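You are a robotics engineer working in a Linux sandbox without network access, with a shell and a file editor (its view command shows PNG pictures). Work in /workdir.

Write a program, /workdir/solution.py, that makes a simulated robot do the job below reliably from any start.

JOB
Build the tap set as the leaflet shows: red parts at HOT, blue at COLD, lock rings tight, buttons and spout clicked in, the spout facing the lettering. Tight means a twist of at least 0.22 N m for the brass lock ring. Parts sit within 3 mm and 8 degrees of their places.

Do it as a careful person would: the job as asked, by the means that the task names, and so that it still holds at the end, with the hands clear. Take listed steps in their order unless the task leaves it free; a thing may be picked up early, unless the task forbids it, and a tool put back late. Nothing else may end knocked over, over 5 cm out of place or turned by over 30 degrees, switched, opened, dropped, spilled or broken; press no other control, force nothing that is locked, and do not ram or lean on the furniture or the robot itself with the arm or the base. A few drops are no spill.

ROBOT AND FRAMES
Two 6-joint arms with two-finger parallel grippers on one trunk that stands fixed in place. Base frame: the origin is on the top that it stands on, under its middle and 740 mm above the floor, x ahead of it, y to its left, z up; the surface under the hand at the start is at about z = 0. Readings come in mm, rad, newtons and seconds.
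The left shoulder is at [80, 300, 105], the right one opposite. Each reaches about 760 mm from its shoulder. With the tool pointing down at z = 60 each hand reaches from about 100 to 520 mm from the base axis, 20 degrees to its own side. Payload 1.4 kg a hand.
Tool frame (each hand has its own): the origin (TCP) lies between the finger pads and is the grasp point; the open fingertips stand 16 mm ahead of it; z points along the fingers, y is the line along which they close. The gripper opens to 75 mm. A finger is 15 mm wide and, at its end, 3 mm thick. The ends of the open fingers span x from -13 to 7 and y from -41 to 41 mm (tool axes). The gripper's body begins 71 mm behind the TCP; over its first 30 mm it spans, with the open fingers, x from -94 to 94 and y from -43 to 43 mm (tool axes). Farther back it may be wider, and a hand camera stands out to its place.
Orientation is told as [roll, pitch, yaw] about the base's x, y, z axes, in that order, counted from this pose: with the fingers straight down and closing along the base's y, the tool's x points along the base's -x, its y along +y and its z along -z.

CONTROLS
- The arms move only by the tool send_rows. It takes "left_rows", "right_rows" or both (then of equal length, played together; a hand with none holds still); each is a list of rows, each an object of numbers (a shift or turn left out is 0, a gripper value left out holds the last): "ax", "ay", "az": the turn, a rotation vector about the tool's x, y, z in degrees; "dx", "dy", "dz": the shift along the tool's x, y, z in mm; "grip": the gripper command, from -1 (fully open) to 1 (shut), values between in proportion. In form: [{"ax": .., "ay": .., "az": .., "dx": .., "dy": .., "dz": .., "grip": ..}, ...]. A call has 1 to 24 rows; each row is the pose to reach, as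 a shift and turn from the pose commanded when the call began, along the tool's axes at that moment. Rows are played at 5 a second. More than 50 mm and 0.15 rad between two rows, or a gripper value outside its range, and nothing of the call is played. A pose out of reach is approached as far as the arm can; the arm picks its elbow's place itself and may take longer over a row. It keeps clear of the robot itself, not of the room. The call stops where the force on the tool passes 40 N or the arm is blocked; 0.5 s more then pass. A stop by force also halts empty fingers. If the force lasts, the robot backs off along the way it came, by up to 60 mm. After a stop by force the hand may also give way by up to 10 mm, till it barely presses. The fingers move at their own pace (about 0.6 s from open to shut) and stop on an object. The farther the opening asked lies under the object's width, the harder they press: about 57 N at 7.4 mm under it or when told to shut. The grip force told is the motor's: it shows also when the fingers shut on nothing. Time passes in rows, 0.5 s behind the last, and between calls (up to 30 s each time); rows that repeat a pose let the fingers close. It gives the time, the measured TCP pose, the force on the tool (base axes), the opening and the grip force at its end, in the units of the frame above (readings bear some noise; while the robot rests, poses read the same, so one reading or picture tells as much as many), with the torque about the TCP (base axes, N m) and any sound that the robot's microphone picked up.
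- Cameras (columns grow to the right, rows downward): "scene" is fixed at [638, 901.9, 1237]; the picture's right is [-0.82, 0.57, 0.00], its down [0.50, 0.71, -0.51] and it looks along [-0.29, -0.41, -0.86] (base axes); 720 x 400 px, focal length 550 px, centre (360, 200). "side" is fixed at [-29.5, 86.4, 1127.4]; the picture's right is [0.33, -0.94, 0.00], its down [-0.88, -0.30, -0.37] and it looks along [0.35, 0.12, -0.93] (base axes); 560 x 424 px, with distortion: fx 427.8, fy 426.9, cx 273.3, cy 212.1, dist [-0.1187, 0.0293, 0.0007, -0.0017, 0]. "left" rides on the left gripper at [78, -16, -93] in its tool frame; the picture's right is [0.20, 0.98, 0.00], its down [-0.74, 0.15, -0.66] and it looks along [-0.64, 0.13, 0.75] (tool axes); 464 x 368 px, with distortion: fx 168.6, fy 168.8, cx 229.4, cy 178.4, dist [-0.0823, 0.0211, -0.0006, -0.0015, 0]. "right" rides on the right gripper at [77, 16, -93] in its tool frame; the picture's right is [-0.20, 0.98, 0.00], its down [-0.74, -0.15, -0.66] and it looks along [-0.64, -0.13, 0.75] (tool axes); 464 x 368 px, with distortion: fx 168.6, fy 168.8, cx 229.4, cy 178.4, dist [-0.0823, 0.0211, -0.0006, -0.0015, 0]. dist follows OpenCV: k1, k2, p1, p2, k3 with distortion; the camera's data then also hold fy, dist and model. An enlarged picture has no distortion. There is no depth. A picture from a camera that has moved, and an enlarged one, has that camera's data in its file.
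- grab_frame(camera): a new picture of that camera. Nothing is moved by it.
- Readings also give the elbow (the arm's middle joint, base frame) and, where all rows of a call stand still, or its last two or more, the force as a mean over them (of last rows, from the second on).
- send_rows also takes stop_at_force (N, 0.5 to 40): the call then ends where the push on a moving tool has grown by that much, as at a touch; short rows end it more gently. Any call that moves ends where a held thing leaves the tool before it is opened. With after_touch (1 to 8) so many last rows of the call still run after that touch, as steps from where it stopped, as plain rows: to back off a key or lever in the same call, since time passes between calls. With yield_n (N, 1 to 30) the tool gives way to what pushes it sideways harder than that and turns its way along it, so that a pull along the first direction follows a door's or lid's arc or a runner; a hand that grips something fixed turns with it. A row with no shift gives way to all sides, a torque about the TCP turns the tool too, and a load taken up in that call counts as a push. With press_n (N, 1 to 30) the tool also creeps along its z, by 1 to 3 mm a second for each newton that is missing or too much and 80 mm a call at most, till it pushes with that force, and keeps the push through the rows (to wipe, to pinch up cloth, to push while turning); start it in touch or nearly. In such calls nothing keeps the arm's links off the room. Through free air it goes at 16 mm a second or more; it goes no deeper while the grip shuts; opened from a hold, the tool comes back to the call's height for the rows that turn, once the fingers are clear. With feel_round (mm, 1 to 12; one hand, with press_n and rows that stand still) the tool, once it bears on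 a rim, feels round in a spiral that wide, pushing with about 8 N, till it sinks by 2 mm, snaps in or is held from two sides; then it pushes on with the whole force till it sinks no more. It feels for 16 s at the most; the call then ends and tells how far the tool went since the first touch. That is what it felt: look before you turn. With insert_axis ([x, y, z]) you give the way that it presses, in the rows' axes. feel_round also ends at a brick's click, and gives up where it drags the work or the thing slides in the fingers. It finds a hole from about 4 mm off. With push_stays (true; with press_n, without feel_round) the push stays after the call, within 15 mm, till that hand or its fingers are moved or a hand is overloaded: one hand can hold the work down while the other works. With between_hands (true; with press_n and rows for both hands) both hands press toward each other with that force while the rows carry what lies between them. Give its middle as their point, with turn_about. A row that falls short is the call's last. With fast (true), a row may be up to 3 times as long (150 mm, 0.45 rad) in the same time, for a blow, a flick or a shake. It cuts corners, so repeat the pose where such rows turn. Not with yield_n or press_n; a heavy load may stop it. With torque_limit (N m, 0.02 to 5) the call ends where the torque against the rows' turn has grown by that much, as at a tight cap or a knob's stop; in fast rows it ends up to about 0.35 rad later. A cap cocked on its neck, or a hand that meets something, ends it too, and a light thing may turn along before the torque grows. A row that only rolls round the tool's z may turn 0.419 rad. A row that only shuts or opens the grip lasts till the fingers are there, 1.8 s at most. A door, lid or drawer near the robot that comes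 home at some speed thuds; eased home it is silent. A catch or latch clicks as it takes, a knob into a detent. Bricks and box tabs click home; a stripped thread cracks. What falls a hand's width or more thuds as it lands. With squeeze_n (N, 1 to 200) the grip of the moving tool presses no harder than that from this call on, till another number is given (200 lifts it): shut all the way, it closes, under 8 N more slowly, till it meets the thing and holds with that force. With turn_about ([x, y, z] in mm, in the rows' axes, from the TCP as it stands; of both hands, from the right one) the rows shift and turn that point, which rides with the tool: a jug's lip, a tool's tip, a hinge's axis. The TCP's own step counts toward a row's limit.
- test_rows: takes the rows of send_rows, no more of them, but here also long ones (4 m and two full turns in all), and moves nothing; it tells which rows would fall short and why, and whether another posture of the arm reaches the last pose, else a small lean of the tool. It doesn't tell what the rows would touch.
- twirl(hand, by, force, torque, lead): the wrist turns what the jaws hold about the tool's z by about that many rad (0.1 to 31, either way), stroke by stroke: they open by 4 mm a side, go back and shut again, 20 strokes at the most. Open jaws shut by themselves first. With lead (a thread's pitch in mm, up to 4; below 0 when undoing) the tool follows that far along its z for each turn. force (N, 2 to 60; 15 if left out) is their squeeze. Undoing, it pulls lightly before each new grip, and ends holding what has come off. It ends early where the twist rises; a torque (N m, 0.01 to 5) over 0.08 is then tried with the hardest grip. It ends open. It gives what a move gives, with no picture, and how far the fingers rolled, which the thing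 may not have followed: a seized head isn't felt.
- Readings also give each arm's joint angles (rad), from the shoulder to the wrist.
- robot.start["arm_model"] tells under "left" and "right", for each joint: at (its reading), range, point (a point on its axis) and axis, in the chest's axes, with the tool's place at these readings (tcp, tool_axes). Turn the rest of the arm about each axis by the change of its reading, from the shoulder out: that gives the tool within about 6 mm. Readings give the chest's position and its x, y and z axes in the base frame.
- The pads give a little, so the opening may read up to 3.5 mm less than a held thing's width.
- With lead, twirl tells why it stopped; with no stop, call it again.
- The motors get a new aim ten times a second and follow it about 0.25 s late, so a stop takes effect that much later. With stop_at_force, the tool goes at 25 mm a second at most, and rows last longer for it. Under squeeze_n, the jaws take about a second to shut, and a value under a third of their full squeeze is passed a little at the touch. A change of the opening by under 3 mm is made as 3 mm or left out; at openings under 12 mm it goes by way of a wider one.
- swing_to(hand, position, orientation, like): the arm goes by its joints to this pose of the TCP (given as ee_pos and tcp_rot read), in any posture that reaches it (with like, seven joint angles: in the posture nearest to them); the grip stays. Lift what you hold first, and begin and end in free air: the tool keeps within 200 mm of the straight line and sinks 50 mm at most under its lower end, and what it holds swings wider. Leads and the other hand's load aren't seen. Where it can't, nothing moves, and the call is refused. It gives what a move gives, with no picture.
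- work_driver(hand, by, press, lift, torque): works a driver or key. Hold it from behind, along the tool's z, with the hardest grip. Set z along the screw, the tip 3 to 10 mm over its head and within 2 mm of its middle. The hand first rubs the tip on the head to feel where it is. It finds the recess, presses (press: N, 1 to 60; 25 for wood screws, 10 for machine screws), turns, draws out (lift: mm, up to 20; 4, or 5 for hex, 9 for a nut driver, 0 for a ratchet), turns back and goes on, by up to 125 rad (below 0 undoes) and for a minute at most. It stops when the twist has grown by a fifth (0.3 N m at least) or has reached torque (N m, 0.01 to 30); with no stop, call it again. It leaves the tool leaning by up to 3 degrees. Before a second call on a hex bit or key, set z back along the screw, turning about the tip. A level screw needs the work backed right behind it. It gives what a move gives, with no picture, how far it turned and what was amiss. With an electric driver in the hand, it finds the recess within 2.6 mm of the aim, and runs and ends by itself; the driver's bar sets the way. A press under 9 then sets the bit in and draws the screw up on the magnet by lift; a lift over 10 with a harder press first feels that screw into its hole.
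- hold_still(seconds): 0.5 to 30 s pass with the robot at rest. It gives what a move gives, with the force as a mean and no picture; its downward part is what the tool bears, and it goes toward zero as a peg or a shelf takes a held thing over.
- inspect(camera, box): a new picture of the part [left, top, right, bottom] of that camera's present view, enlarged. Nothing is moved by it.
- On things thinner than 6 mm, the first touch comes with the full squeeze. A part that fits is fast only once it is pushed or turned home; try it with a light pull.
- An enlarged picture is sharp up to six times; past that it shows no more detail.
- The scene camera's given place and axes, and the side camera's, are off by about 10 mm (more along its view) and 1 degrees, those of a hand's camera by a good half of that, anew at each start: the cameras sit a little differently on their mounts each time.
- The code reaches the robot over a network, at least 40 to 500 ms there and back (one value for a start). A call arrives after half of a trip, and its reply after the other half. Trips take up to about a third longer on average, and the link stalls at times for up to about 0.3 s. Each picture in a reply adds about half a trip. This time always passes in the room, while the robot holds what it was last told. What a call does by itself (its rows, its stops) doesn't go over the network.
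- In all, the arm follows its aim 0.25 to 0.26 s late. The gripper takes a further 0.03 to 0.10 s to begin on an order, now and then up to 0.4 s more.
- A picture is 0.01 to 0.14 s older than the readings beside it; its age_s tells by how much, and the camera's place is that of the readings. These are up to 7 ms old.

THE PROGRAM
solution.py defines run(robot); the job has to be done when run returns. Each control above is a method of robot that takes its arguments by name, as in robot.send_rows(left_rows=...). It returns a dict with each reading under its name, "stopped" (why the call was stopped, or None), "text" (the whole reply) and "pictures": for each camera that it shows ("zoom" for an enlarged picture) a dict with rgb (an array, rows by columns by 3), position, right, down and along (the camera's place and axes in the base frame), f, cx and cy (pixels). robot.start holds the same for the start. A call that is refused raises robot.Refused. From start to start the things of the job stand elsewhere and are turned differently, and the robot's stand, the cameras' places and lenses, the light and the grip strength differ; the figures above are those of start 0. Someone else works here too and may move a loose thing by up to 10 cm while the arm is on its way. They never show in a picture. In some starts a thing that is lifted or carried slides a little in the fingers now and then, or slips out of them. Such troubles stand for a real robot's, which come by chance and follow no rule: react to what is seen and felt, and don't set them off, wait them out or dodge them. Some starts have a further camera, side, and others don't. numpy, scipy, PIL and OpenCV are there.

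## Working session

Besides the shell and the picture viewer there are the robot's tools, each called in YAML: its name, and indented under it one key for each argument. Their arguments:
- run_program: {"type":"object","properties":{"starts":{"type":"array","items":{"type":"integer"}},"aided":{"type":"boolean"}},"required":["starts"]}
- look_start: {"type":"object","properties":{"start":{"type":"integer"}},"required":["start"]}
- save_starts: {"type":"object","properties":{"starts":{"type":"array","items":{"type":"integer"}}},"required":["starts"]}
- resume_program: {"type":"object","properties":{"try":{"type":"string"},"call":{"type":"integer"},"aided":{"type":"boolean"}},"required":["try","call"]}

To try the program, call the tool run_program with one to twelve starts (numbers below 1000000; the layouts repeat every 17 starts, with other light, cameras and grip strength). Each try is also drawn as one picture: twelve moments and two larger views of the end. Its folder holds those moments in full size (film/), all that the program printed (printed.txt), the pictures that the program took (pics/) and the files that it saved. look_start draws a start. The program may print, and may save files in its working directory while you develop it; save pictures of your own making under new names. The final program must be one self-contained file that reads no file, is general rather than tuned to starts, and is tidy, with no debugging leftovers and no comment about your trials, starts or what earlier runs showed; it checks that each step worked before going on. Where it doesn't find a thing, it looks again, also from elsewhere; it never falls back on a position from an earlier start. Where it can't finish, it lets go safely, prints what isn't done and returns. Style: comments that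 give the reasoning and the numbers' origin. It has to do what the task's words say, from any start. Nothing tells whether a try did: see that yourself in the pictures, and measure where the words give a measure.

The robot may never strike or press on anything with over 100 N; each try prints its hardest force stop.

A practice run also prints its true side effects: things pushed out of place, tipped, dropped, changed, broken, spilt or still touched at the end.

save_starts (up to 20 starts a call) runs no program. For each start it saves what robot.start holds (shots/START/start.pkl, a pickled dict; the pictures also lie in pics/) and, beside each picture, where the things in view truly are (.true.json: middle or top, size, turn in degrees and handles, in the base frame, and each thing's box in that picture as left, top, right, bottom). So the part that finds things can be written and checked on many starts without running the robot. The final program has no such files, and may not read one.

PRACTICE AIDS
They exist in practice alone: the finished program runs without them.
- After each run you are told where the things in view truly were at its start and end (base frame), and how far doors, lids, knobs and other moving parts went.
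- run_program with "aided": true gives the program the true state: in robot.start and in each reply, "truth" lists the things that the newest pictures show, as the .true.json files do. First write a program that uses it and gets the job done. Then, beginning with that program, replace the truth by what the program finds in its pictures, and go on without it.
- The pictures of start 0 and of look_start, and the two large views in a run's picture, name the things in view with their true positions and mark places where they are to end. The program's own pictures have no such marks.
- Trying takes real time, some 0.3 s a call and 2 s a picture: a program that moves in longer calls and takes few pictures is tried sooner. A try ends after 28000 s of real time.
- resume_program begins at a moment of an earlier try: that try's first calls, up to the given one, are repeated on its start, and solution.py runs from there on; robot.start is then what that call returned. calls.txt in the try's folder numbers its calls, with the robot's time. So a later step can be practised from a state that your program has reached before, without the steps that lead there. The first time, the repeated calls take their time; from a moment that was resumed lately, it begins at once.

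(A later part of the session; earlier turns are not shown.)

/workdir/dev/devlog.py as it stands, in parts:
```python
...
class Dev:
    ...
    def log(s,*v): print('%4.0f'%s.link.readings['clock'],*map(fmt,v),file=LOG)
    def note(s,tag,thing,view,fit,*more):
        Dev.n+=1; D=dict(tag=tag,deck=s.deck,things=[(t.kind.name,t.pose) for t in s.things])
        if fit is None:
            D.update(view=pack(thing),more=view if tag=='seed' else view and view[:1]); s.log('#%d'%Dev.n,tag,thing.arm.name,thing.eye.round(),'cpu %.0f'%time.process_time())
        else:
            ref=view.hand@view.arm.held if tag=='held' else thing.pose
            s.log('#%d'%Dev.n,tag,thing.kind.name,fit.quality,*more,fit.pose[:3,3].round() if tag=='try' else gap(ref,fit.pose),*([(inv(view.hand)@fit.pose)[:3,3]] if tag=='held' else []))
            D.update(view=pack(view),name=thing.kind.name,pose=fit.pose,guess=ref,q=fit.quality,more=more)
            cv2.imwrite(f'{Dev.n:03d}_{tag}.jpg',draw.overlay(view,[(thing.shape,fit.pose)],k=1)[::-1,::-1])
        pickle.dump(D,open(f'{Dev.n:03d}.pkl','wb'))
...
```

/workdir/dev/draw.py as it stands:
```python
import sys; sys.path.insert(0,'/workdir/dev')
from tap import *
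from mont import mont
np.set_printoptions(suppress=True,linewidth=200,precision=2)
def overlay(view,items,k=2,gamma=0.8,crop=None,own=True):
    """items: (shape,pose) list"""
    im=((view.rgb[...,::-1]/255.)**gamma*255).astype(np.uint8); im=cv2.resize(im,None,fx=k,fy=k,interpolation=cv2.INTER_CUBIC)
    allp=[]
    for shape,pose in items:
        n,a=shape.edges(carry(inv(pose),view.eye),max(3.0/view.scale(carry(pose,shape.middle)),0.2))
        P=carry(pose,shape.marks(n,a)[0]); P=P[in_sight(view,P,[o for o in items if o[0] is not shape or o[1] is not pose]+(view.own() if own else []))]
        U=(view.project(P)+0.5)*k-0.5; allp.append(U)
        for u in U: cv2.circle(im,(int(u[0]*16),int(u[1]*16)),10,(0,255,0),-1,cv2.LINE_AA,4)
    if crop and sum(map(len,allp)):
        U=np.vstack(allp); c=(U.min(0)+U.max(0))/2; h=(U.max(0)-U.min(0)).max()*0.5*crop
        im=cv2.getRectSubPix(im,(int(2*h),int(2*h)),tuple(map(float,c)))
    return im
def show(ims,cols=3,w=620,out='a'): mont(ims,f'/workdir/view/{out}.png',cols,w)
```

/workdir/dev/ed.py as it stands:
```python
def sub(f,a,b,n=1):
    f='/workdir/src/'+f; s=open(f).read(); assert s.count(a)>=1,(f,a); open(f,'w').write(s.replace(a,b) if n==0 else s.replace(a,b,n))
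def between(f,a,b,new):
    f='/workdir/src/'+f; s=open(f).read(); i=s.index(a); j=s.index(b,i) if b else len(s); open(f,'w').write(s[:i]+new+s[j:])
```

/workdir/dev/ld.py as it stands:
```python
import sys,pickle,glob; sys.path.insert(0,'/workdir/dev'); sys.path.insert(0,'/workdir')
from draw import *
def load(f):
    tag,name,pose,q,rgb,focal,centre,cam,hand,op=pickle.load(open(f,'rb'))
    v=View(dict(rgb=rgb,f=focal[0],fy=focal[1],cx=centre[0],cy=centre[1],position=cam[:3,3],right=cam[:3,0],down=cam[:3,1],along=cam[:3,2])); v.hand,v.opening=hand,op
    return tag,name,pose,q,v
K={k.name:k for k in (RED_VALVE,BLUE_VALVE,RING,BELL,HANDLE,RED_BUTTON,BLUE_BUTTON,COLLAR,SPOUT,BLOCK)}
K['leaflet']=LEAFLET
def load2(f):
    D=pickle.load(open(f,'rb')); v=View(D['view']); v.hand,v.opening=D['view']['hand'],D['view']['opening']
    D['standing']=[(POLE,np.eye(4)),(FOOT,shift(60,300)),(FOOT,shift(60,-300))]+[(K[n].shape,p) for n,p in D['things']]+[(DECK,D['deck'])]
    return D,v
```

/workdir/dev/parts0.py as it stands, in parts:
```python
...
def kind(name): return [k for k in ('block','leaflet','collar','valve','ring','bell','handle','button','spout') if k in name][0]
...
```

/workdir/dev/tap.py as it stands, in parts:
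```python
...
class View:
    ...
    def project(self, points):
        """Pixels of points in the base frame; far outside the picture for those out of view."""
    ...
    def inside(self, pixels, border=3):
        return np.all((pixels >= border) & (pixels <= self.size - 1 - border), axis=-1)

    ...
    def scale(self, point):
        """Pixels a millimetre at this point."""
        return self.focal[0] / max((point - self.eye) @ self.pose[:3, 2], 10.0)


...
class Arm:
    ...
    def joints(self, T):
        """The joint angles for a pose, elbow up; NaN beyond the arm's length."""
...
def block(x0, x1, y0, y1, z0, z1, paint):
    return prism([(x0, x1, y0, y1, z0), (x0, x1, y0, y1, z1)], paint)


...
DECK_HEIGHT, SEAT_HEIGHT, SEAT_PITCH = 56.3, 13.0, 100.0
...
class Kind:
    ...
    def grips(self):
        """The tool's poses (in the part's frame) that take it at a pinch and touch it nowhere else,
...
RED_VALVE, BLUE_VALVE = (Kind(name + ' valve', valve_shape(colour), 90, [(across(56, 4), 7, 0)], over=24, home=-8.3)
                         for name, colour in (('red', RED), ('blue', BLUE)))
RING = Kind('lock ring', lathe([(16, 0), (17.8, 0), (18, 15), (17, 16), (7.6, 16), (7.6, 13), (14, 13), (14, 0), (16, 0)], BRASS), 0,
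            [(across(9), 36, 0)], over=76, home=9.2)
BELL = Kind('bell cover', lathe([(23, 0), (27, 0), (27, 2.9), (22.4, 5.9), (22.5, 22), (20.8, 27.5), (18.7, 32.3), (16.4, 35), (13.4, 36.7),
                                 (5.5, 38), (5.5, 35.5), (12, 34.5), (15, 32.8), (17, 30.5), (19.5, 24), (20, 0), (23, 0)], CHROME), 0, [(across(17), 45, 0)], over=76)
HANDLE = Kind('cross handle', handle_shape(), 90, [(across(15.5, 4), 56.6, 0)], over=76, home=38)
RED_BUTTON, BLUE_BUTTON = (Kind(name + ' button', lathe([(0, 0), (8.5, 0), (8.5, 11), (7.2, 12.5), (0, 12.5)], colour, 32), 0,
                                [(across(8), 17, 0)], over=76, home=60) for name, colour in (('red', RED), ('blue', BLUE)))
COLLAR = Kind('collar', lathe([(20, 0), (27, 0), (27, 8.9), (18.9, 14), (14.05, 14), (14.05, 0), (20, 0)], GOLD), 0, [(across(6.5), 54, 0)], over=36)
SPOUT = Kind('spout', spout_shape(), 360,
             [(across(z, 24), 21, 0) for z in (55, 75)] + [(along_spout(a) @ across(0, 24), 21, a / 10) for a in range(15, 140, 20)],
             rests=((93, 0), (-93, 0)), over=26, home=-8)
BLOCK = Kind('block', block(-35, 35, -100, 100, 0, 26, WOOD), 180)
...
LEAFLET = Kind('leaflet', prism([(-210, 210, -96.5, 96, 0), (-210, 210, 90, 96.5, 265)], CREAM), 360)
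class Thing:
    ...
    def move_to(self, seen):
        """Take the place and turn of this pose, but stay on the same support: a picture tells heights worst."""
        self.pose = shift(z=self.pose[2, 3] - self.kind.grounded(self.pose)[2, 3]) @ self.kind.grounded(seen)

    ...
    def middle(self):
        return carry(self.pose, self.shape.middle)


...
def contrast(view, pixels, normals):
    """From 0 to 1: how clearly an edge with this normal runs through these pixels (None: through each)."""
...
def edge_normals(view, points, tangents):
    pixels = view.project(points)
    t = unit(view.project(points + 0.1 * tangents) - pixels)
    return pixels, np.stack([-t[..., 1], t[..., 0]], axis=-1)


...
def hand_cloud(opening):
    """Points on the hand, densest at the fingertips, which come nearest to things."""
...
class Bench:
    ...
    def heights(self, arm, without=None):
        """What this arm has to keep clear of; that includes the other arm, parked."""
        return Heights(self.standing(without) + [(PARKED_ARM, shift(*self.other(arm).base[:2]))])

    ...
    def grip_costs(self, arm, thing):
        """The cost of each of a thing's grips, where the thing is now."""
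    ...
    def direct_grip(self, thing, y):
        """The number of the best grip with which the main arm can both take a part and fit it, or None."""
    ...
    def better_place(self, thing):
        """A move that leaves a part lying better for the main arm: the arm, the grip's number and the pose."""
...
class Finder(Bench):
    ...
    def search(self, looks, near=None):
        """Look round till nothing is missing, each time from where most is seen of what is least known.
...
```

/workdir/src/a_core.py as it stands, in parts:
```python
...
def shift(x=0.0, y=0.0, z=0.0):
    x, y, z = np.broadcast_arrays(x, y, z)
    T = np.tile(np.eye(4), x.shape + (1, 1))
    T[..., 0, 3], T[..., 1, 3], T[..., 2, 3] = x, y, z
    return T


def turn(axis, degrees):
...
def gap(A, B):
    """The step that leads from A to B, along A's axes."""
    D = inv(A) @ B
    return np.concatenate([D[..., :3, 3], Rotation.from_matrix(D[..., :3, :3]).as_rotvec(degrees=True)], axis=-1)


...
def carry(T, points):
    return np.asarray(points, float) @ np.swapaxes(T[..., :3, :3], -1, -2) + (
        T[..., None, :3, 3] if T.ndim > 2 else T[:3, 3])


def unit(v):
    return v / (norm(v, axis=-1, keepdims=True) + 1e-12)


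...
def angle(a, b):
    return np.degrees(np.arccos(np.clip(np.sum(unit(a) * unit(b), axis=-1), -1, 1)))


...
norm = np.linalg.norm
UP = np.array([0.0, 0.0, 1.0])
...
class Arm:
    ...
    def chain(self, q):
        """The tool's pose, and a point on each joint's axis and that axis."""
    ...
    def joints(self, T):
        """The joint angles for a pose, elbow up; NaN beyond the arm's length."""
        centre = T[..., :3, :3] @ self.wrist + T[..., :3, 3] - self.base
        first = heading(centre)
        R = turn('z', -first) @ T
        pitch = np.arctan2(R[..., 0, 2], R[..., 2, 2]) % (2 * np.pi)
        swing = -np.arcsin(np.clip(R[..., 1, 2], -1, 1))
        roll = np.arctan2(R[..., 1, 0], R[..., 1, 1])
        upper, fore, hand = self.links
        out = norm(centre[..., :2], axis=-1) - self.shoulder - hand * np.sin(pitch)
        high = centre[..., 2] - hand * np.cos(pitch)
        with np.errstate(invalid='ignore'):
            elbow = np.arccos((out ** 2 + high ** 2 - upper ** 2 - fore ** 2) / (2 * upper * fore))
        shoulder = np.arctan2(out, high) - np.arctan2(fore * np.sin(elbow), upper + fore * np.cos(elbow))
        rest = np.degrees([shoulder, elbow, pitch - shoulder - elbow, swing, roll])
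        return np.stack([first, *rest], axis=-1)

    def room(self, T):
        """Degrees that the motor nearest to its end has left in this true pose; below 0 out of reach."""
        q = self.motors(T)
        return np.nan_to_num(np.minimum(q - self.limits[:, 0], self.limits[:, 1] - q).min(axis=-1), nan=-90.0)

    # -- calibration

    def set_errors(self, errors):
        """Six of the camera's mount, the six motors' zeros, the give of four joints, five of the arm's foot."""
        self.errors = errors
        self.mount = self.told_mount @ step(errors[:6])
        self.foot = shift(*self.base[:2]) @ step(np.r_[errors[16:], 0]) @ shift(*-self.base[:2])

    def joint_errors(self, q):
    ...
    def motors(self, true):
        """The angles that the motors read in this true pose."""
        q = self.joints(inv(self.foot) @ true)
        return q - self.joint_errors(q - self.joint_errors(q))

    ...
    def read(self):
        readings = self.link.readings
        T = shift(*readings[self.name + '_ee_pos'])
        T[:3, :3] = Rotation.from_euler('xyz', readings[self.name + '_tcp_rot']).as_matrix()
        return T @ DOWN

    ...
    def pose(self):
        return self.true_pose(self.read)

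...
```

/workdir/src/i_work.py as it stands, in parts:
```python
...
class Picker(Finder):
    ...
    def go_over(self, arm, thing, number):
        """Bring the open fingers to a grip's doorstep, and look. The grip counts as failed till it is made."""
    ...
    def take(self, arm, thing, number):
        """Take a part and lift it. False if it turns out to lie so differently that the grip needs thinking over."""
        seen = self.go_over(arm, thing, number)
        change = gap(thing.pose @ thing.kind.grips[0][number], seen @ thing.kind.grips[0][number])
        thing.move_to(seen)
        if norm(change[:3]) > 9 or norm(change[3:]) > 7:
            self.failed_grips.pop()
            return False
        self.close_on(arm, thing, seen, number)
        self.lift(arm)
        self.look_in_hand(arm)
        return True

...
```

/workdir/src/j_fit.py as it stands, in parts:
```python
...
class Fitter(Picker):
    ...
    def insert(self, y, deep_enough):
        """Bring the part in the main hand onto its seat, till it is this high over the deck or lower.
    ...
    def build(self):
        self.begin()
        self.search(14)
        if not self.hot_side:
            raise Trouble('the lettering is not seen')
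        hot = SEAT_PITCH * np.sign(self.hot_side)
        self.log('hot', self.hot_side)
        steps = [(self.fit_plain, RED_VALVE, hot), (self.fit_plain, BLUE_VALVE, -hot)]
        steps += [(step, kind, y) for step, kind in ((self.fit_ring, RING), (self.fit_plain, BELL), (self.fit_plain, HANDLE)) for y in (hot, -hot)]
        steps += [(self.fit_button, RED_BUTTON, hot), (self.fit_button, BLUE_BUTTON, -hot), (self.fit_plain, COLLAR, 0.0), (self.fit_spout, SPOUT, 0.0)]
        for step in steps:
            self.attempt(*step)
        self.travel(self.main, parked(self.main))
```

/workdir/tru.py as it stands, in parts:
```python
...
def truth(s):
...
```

```bash
cd /workdir && cat > /tmp/e2.py <<'E'
import sys; sys.path.insert(0,'/workdir/dev')
from ed import *
sub('a_core.py','''"""The joint angles for a pose, elbow up; NaN beyond the arm's length."""''','''"""The joint angles for a pose, elbow up; beyond the arm's length, those of the arm stretched toward it."""''')
sub('a_core.py',"""        with np.errstate(invalid='ignore'):
            elbow = np.arccos((out ** 2 + high ** 2 - upper ** 2 - fore ** 2) / (2 * upper * fore))
""","""        elbow = np.arccos(np.clip((out ** 2 + high ** 2 - upper ** 2 - fore ** 2) / (2 * upper * fore), -1, 1))
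""")
between('a_core.py',"    def room(self","    # -- calibration",'''    def room(self, T):
        """Degrees that the motor nearest to its end has left in this true pose. Also counted, at 0.6 degrees
        a mm, is the room before the arm is straight, or so folded that the robot refuses: it keeps a point
        behind the camera some 85 mm from the upper arm's axis and from the foot's."""
        q = self.motors(T)
        foot, shoulder, elbow, wrist = np.moveaxis(self.chain(q)[1][..., :4, :], -2, 0)
        gaps = [sum(self.links[:2]) - norm(wrist - shoulder, axis=-1)]
        point = (T @ shift(41, 0, -117))[..., :3, 3] - shoulder
        for way in (unit(elbow - shoulder), unit(foot * [1, 1, 0] - shoulder)):
            gaps.append(norm(point - way * np.maximum(np.sum(point * way, axis=-1, keepdims=True), 0), axis=-1) - 80)
        return np.minimum(np.minimum(q - self.limits[:, 0], self.limits[:, 1] - q).min(axis=-1), 0.6 * np.min(gaps, axis=0))

''')
sub('i_work.py',"""        seen = self.go_over(arm, thing, number)
        change = gap(thing.pose @ thing.kind.grips[0][number], seen @ thing.kind.grips[0][number])
        thing.move_to(seen)
""","""        grip, before = thing.kind.grips[0][number], thing.pose
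        seen = self.go_over(arm, thing, number)
        thing.move_to(seen)
        change = gap(before @ grip, thing.pose @ grip)
""")
sub('j_fit.py',"        self.log('hot', self.hot_side)\n","        self.log('hot', self.hot_side)\n        self.note('map', None, None, None)\n")
E
python3 /tmp/e2.py; python3 dev/build.py
python3 - <<'E'
s=open('/workdir/dev/devlog.py').read()
s=s.replace("""        Dev.n+=1; D=""","""        if tag=='map': return pickle.dump((s.deck,[(t.kind.name,t.pose) for t in s.things],[a.errors for a in s.arms]),open('found.pkl','wb'))
        Dev.n+=1; D=""")
open('/workdir/dev/devlog.py','w').write(s)
E
cat > dev/feas.py <<'E'
import sys,pickle,glob,time; sys.path.insert(0,'/workdir/dev'); sys.path.insert(0,'/workdir')
from ld import *
from tru import truth
N={'red valve':RED_VALVE,'blue valve':BLUE_VALVE,'silver bell cover':BELL,'gold cross handle':HANDLE,'gold spout collar':COLLAR,'brass lock ring':RING,'red button':RED_BUTTON,'blue button':BLUE_BUTTON,'silver spout':SPOUT,'valve block':BLOCK,'tap set leaflet':LEAFLET}
class R:
    def __init__(s,n): s.start=pickle.load(open(f'/workdir/shots/{n}/start.pkl','rb'))
def layout(n,noise=0,seed=0):
    fs=[f for f in sorted(glob.glob('/workdir/runs/*/found.pkl')) if int(f.split('start')[-1].split('/')[0])%17==n]
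    if not fs: return None
    deck,F=pickle.load(open(fs[-1],'rb'))[:2]
    j=Fitter(R(n)); j.deck=shift(round(deck[0,3]/50+.2)*50-10.5,round(deck[1,3]/100)*100,DECK_HEIGHT) if 0 else deck; j.main=j.arms[int(deck[1,3]<0)]
    r=np.random.default_rng(seed)
    for t in truth(n):
        k=N[t['name']]
        if k in (SPOUT,LEAFLET,BLOCK):
            p=[p for m,p in F if m==k.name]
            if not p: print('no',k.name); continue
            p=p[0]; p=shift(*(t['centre']-carry(p,k.shape.middle))*[1,1,k is SPOUT])@p if k is not LEAFLET else p
        else: p=shift(*t['centre'][:2])@turn('z',t.get('turn',t.get('turn_deg',t.get('turned',0))))
        j.things.append(Thing(k,shift(*r.normal(size=2)*noise)@p))
    return j
STEPS=[(RED_VALVE,100),(BLUE_VALVE,-100)]+[(k,y) for k in (RING,BELL,HANDLE) for y in (100,-100)]+[(RED_BUTTON,100),(BLUE_BUTTON,-100),(COLLAR,0),(SPOUT,0)]
if __name__=='__main__':
  for n in map(int,sys.argv[2:]):
    j=layout(n,float(sys.argv[1]))
    if j is None: continue
    out=[]; t0=time.time()
    for k,y in STEPS:
        c=[t for t in j.things if t.kind is k and not t.fitted]
        if not c: continue
        t=min(c,key=lambda t:norm(t.middle-(j.deck@shift(y=y))[:3,3])); txt=k.name[:8]+':'
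        for it in range(4):
            g=j.direct_grip(t,y)
            if g is not None: txt+=' %.0f(%.0f)'%(j.grip_costs(j.main,t)[g],angle((t.pose@k.grips[0][g])[:3,2],-UP)); break
            try: arm,g,p=j.better_place(t)
            except Trouble: txt+=' STUCK%s'%t.middle.round(); break
            txt+=' %s%.0f>'%('m' if arm is j.main else 'h',j.grip_costs(arm,t)[g]); t.pose=p
        t.pose,t.fitted=j.deck@shift(y=y,z=k.home if k is not RING else 4.5),True; out.append(txt)
    print(n,j.deck[:2,3].round(),'|'.join(out),'%.0fs'%(time.time()-t0),flush=True)
E
python3 -c "
from tru import truth; print(truth(0)[0])"; (python3 dev/feas.py 0 0 2 3 5 7 & python3 dev/feas.py 0 10 11 12 14 15; wait)
```

```text
{'name': 'blue button', 'centre': [121.0, 122.0, 6.0], 'size': [17.0, 17.0, 12.0], 'yaw': -175.0, 'tilt': 0, 'foot_top_z': [0.0, 13.0], 'box': [355, 123, 361, 130]}
0 [290. 199.] red valv: 1(0)|blue val: 2(0)|lock rin: 13(0)|lock rin: 18(0)|bell cov: 105(23)|bell cov: 14(8)|cross ha: 4(0)|cross ha: 36(23)|red butt: STUCK[118. 378.   6.]|blue but: 15(0)|collar: 58(30)|spout: 30(12) 9s
10 [ 339. -199.] red valv: h1> 3(0)|blue val: 46(0)|lock rin: h19> 12(0)|lock rin: h17> 12(0)|bell cov: 29(23)|bell cov: 7(0)|cross ha: 12(8)|cross ha: 12(0)|red butt: 30(0)|blue but: 15(0)|collar: 21(0)|spout: 43(19) 15s
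2 [ 341. -297.] red valv: 4(0)|blue val: 42(38)|lock rin: 13(0)|lock rin: 64(30)|bell cov: 61(8)|bell cov: 1(0)|cross ha: 14(8)|cross ha: 11(0)|red butt: 15(0)|blue but: 21(0)|collar: 63(30)|spout: 56(36) 9s
11 [ 340. -298.] red valv: 50(23)|blue val: 3(0)|lock rin: 23(8)|lock rin: 12(0)|bell cov: 30(23)|bell cov: 0(0)|cross ha: 7(0)|cross ha: 73(45)|red butt: 15(0)|blue but: STUCK[ 268. -322.    6.]|collar: 19(0)|spout: 63(51) 10s
3 [339. 249.] red valv: 14(0)|blue val: 31(23)|lock rin: 23(8)|lock rin: 12(0)|bell cov: 7(0)|bell cov: 1(0)|cross ha: 32(23)|cross ha: 51(38)|red butt: 15(0)|blue but: 23(0)|collar: 18(0)|spout: 61(36) 10s
5 [ 339. -299.] red valv: 9(0)|blue val: STUCK[ 272. -299.   38.]|lock rin: 23(8)|lock rin: 12(0)|bell cov: 25(0)|bell cov: 13(0)|cross ha: 48(0)|cross ha: 38(30)|red butt: 16(0)|blue but: 106(38)|collar: 63(30)|spout: 19(11) 9s
12 [ 339. -200.] red valv: 34(23)|blue val: 4(0)|lock rin: h12> 12(0)|lock rin: h24> 12(0)|bell cov: 1(0)|bell cov: 0(0)|cross ha: 14(8)|cross ha: 22(15)|red butt: 24(8)|blue but: 22(0)|collar: 19(0)|spout: h30> 28(18) 15s
7 [ 339. -199.] red valv: h82> 8(0)|blue val: 21(0)|lock rin: 35(15)|lock rin: 146(38)|bell cov: 0(0)|bell cov: 17(0)|cross ha: 13(8)|cross ha: 3(0)|red butt: 21(0)|blue but: 15(0)|collar: h26> 18(0)|spout: h50> 33(26) 11s
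14 [ 340. -199.] red valv: 50(38)|blue val: 58(38)|lock rin: h16> 12(0)|lock rin: h30> 12(0)|bell cov: 51(15)|bell cov: 8(0)|cross ha: 12(8)|cross ha: 5(0)|red butt: 24(8)|blue but: 18(0)|collar: h28> 19(0)|spout: 35(25) 10s
15 [ 241. -199.] red valv: 138(38)|blue val: 9(0)|lock rin: 78(8)|lock rin: h31> 20(0)|bell cov: 0(0)|bell cov: 1(0)|cross ha: m62> 2(0)|cross ha: 1(0)|red butt: 15(0)|blue but: 97(15)|collar: 41(15)|spout: 13(7) 4s
```

```bash
cd /workdir && sed -i "s/t.get('turn',t.get('turn_deg',t.get('turned',0)))/t['yaw']/" dev/feas.py && cat > dev/stuck.py <<'E'
from feas import *
def study(n,k,near):
    j=layout(n); t=min([t for t in j.things if t.kind is k],key=lambda t:norm(t.middle[:2]-near)); arm=j.main
    if k not in (RED_VALVE,BLUE_VALVE):
        j.things=[x for x in j.things if x.kind not in (RED_VALVE,BLUE_VALVE,RING)+((BELL,HANDLE) if k in (RED_BUTTON,BLUE_BUTTON) else ()) or x is t]
        for y in (100,-100):
            for kk in (RED_VALVE,RING)+((BELL,HANDLE) if k in (RED_BUTTON,BLUE_BUTTON) else ()): j.things.append(Thing(kk,j.deck@shift(y=y,z=kk.home)))
    H=j.heights(arm,t); G,W,C=k.grips
    print('==',n,k.name,t.middle)
    for side in (0,10,20):
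      rows=[]
      for sg in {side,-side}:
        T=t.pose@G@shift(z=8)@turn('x',sg)@shift(z=-8); ok=T[:,2,2]<-.5; T=T[ok]; c=C[ok]
        for op in (W[0]+16,W[0]+10):
            P=carry(T,hand_cloud(round(op))); lack=[np.max(H.at(P,m)-P[...,2],-1) for m in (2,6)]
            r0,rb,ru=arm.room(T),arm.room(T@shift(z=-45)),arm.room(shift(z=45)@T)
            f=(lack[0]<-.8)&(r0>3)
            for i in np.flatnonzero(f): rows.append((3*np.clip(lack[1][i]+2.5,0,10)+c[i]+max(15-r0[i],0),op,sg,angle(T[i,:3,2],-UP),c[i],lack[0][i],lack[1][i],r0[i],rb[i],ru[i],*arm.joints(T[i])))
      rows=np.array(sorted(rows)); print(side,len(rows)); print(rows[:3].round())
study(0,RED_BUTTON,(118,378)); study(11,BLUE_BUTTON,(268,-322)); study(5,BLUE_VALVE,(272,-299)); study(0,BELL,(196,299)); study(5,BLUE_BUTTON,(266,-226))
E
cd dev && python3 stuck.py
```

```text
== 0 red button [118.   378.     6.25]
0 0
[]
10 8
[[ 56.  27.  10.  18.  22.  -2.  14.  11.  14.  13.  36.  -7. 128.  77.  -1.  36.]
 [ 56.  33.  10.  18.  22.  -1.  15.  11.  14.  13.  36.  -7. 128.  77.  -1.  36.]
 [ 59.  27.  10.  12.  22.  -3.  16.   9.  15.  14.  40. -14. 131.  76.   2.  42.]]
20 1
[[ 52.  27.  20.  20.  22.  -1.  19.  17.  12.  11.  53. -11. 129.  79.  11.  56.]]
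== 11 blue button [ 268.   -322.      6.25]
0 3
[[ 56.  27.   0.  38.  22.  -2.  91.  11.   2.  12. -18. -35. 144.  40. -21. -30.]
 [ 62.  27.   0.  30.  22.  -2.  70.   6.  -3.  11.  -7. -31. 140.  41.  -3.  -5.]
 [ 62.  33.   0.  30.  22.  -2.  70.   6.  -3.  11.  -7. -31. 140.  41.  -3.  -5.]]
10 0
[]
20 0
[]
== 5 blue valve [ 272. -299.   38.]
0 2
[[ 52.  17.   0.  30.  22.  -2.  22.  16.  19.  30.  -4. -33. 129.  55. -10. -17.]
 [ 52.  23.   0.  30.  22.  -2.  22.  16.  19.  30.  -4. -33. 129.  55. -10. -17.]]
10 7
[[ 33.  17.  10.  25.  22.  -2.   1.  22.  25.  33.   7. -27. 125.  58.   7.  -7.]
 [ 34.  23.  10.  25.  22.  -2.   1.  22.  25.  33.   7. -27. 125.  58.   7.  -7.]
 [ 36.  17.  10.  18.  22.  -1.   2.  30.  27.  28.   8. -19. 119.  63.   8.  -7.]]
20 17
[[ 24.  23. -20.  20.  22.  -2.  -2.  35.  27.  29. -19. -25. 127.  62. -11.  58.]
 [ 24.  23.  20.  20.  22.  -2.  -2.  24.  24.  24.  11. -35. 131.  63.  -1. -94.]
 [ 27.  23. -20.  21.  22.  -1.  -1.  37.  25.  27. -24. -20. 125.  64. -18.  54.]]
== 0 bell cover [196. 299.  19.]
0 37
[[ 30.  55.   0.  23.   0.  -4.  97.  17.  17.  17.  49. -31. 145.  71.  22. -78.]
 [ 30.  55.   0.  23.   0.  -3.  47.  19.  18.  18. -48. -26. 143.  70. -22.  72.]
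 [ 30.  55.   0.  30.   0.  -4.  45.  20.  18.  18.  54. -17. 142.  69.  27. -61.]]
10 136
[[ 25.  55.  10.  31.  22.  -7.  -2.  22.  14.  13. -57. -15. 139.  74. -25.  68.]
 [ 26.  55.  10.  39.  22.  -1.  -1.  22.  15.  14. -63.  -7. 140.  73. -30.  58.]
 [ 30.  55. -10.  10.   0.  -1.  45.  18.  17.  19. -18. -45. 143.  72.   1.  94.]]
20 13
[[ 25.  55.  20.  42.  22.  -2.  -2.  23.  14.  12. -64.  -2. 138.  75. -29.  63.]
 [ 32.  55.  20.  36.  22.  -3.   1.  24.  13.  11. -58.  -8. 138.  76. -26.  73.]
 [ 39.  55. -20.  42.  22.  -2.   3.  25.  14.  12.  61.  -0. 137.  75.  29. -62.]]
== 5 blue button [ 266.   -226.      6.25]
0 10
[[ 52.  27.   0.  30.  22.  -2.  22.  17.   9.  21.  25. -27. 138.  41.  11.  20.]
 [ 52.  27.   0.  38.  22.  -2.  46.  19.  11.  21.  32. -31. 142.  38.  23.  34.]
 [ 52.  27.   0.  38.  22.  -2.  46.  22.  24.  30.  35. -26. 139.  42.  29.  47.]]
10 0
[]
20 0
[]
```

```bash
cd /workdir && grep -n -B1 -A1 "FOUND red button" runs/026_start0/log.txt; grep -n -B1 "FOUND blue button" runs/024_start11/log.txt; grep -B1 "FOUND blue valve" runs/026_start5/log.txt | head -2; cat > dev/v1.py <<'E'
from ld import *
import re
ims=[]
for d,name in (('026_start0','red button'),('024_start11','blue button'),('026_start5','blue valve')):
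    n=int(re.search(r'#(\d+) try %s.*\n.*FOUND'%name,open(f'../runs/{d}/log.txt').read())[1])
    D,v=load2(f'../runs/{d}/{n:03d}.pkl'); ims.append(overlay(v,D['standing'][1:3]+[(DECK,D['deck'])],1)[::-1,::-1])
    m=[int(x) for x in re.findall(r'#(\d+) scan',open(f'../runs/{d}/log.txt').read()) if int(x)<n][-1]
    D,v=load2(f'../runs/{d}/{m:03d}.pkl'); ims.append(overlay(v,D['standing'][1:3],2)[::-1,::-1])
show(ims[::2]+ims[1::2],3,600)
E
cd dev && python3 v1.py
```

```text
89- 179 #74 try red button 0.72 0.93 1.00 [118. 375.   2.]
90: 179 FOUND red button [117.69 375.04   6.34]
91- 179 #75 seed left [223. 435. 277.] cpu 28
80- 116 #66 try blue button 0.64 0.99 [ 269. -320.    1.]
81: 116 FOUND blue button [ 269.16 -320.31    6.26]
 148 #60 try blue valve 0.65 0.43 0.72 [ 273. -296.    1.]
 148 FOUND blue valve [ 272.83 -296.15   38.06]
```

View /workdir/view/a.png

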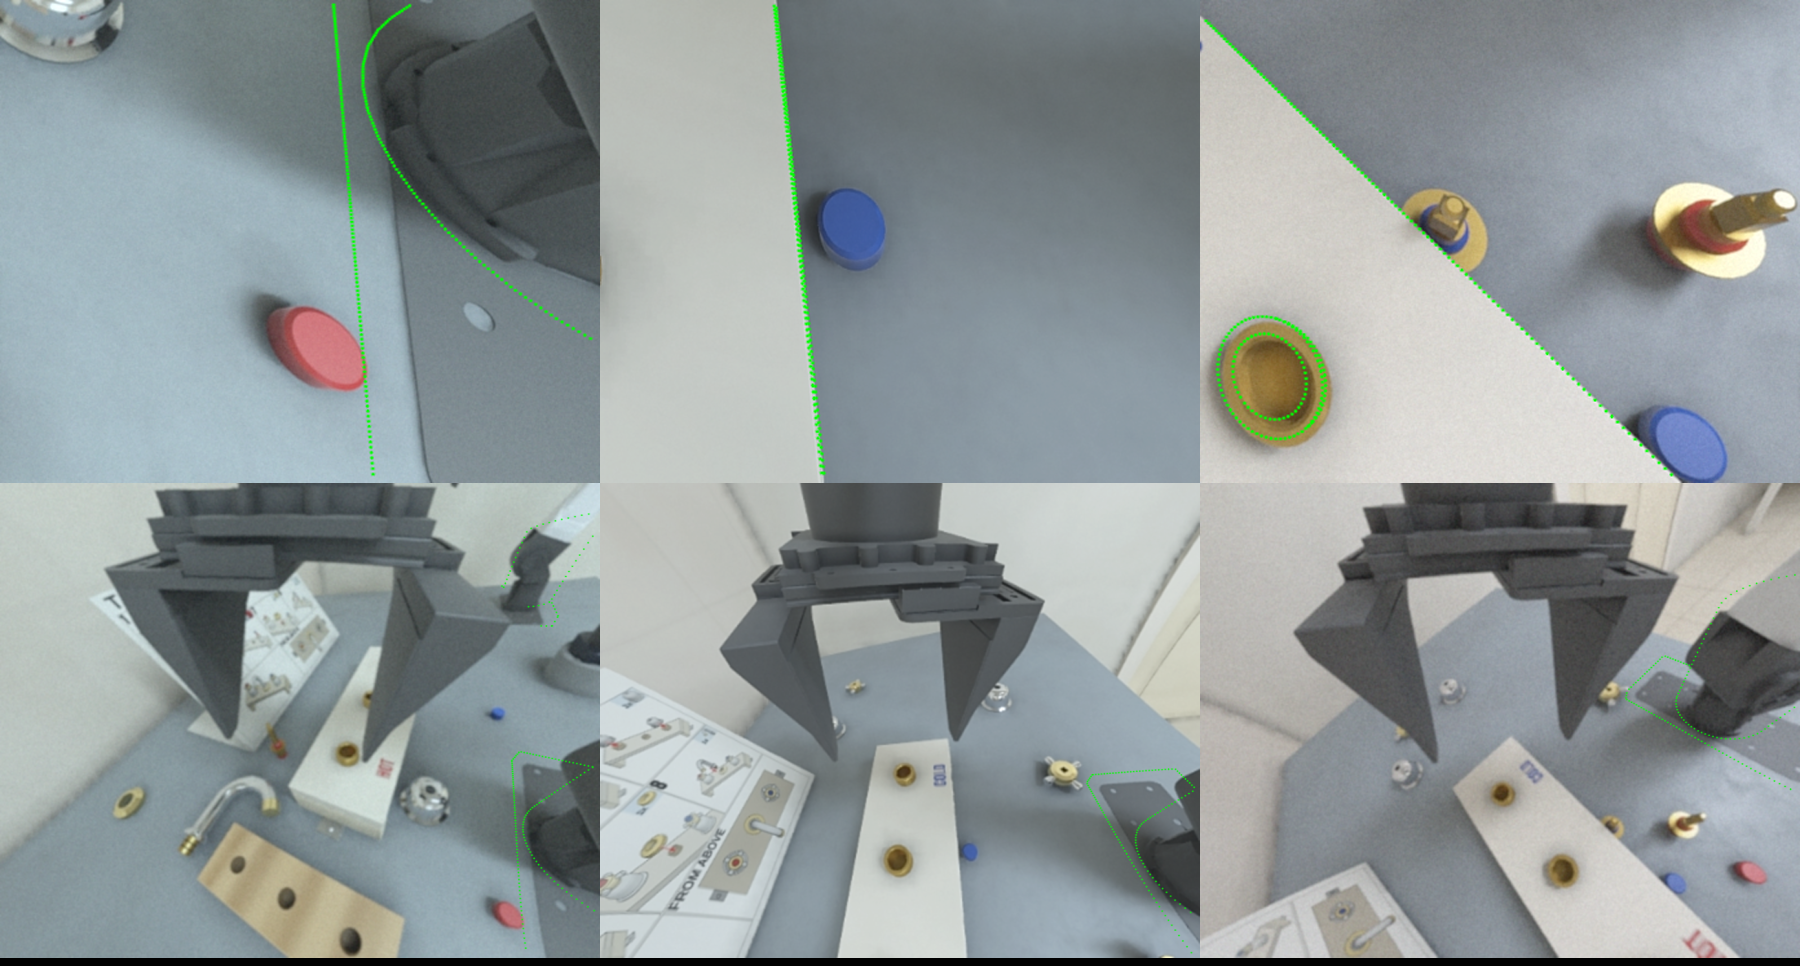

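```bash
cd /workdir/dev && cat > v2.py <<'E'
from ld import *
import re
V=[]
for f in sorted(glob.glob('../runs/02[456]_*/log.txt')):
    for n in re.findall(r'#(\d+) (?:scan|seed)',open(f).read()):
        D,v=load2(f[:-7]+'%03d.pkl'%int(n)); b=300*np.sign(D['deck'][1,3])
        if D['view']['arm']!=('left' if b>0 else 'right'): continue
        P=np.array([[96,b+y,10] for y in (-100,-50,50,100)])
        if v.inside(v.project(P)).sum()>=2 and norm(P.mean(0)-v.eye)<420: V.append((v,b,f,n))
print(len(V))
def sc(x1,x0,y,h):
    t=0
    for v,b,_,_ in V:
        s=np.linspace(-1,1,30)[:,None]; o=np.ones_like(s)
        segs=[(np.c_[60+x1*o,b+s*y*.9,z*o],[0,1,0]) for z in (0,h)]+[(np.c_[60+s*30,b+sg*y*o,h*o],[1,0,0]) for sg in (1,-1)]
        for P,tn in segs:
            px,nr=edge_normals(v,P,np.array(tn)); t+=np.sum(contrast(v,px,nr)[0]*v.inside(px))
    return t
R=sorted([(sc(x,0,y,h),x,y,h) for x in range(30,46,2) for y in range(94,106,2) for h in (4,8,12,16,20,24)])[::-1]
print(np.array(R[:8]))
ims=[]
for v,b,f,n in sorted(V,key=lambda t:-t[0].scale(np.array([96,t[1],10]))*(t[0].eye[0]>200))[:6]:
    _,x,y,h=R[0]; ims.append(overlay(v,[(block(-x,x,-y,y,0,h,DARK),shift(60,b))],2,gamma=.6,crop=1.1)[::-1,::-1])
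show(ims,3,500)
E
python3 v2.py
```

```text
54
[[1286.92   36.    100.      4.  ]
 [1190.35   38.    100.      4.  ]
 [1181.34   36.     98.      4.  ]
 [1104.94   36.     96.      4.  ]
 [1087.36   38.     98.      4.  ]
 [1034.08   36.    102.      4.  ]
 [1012.98   38.     96.      4.  ]
 [1005.86   34.    100.      4.  ]]
```

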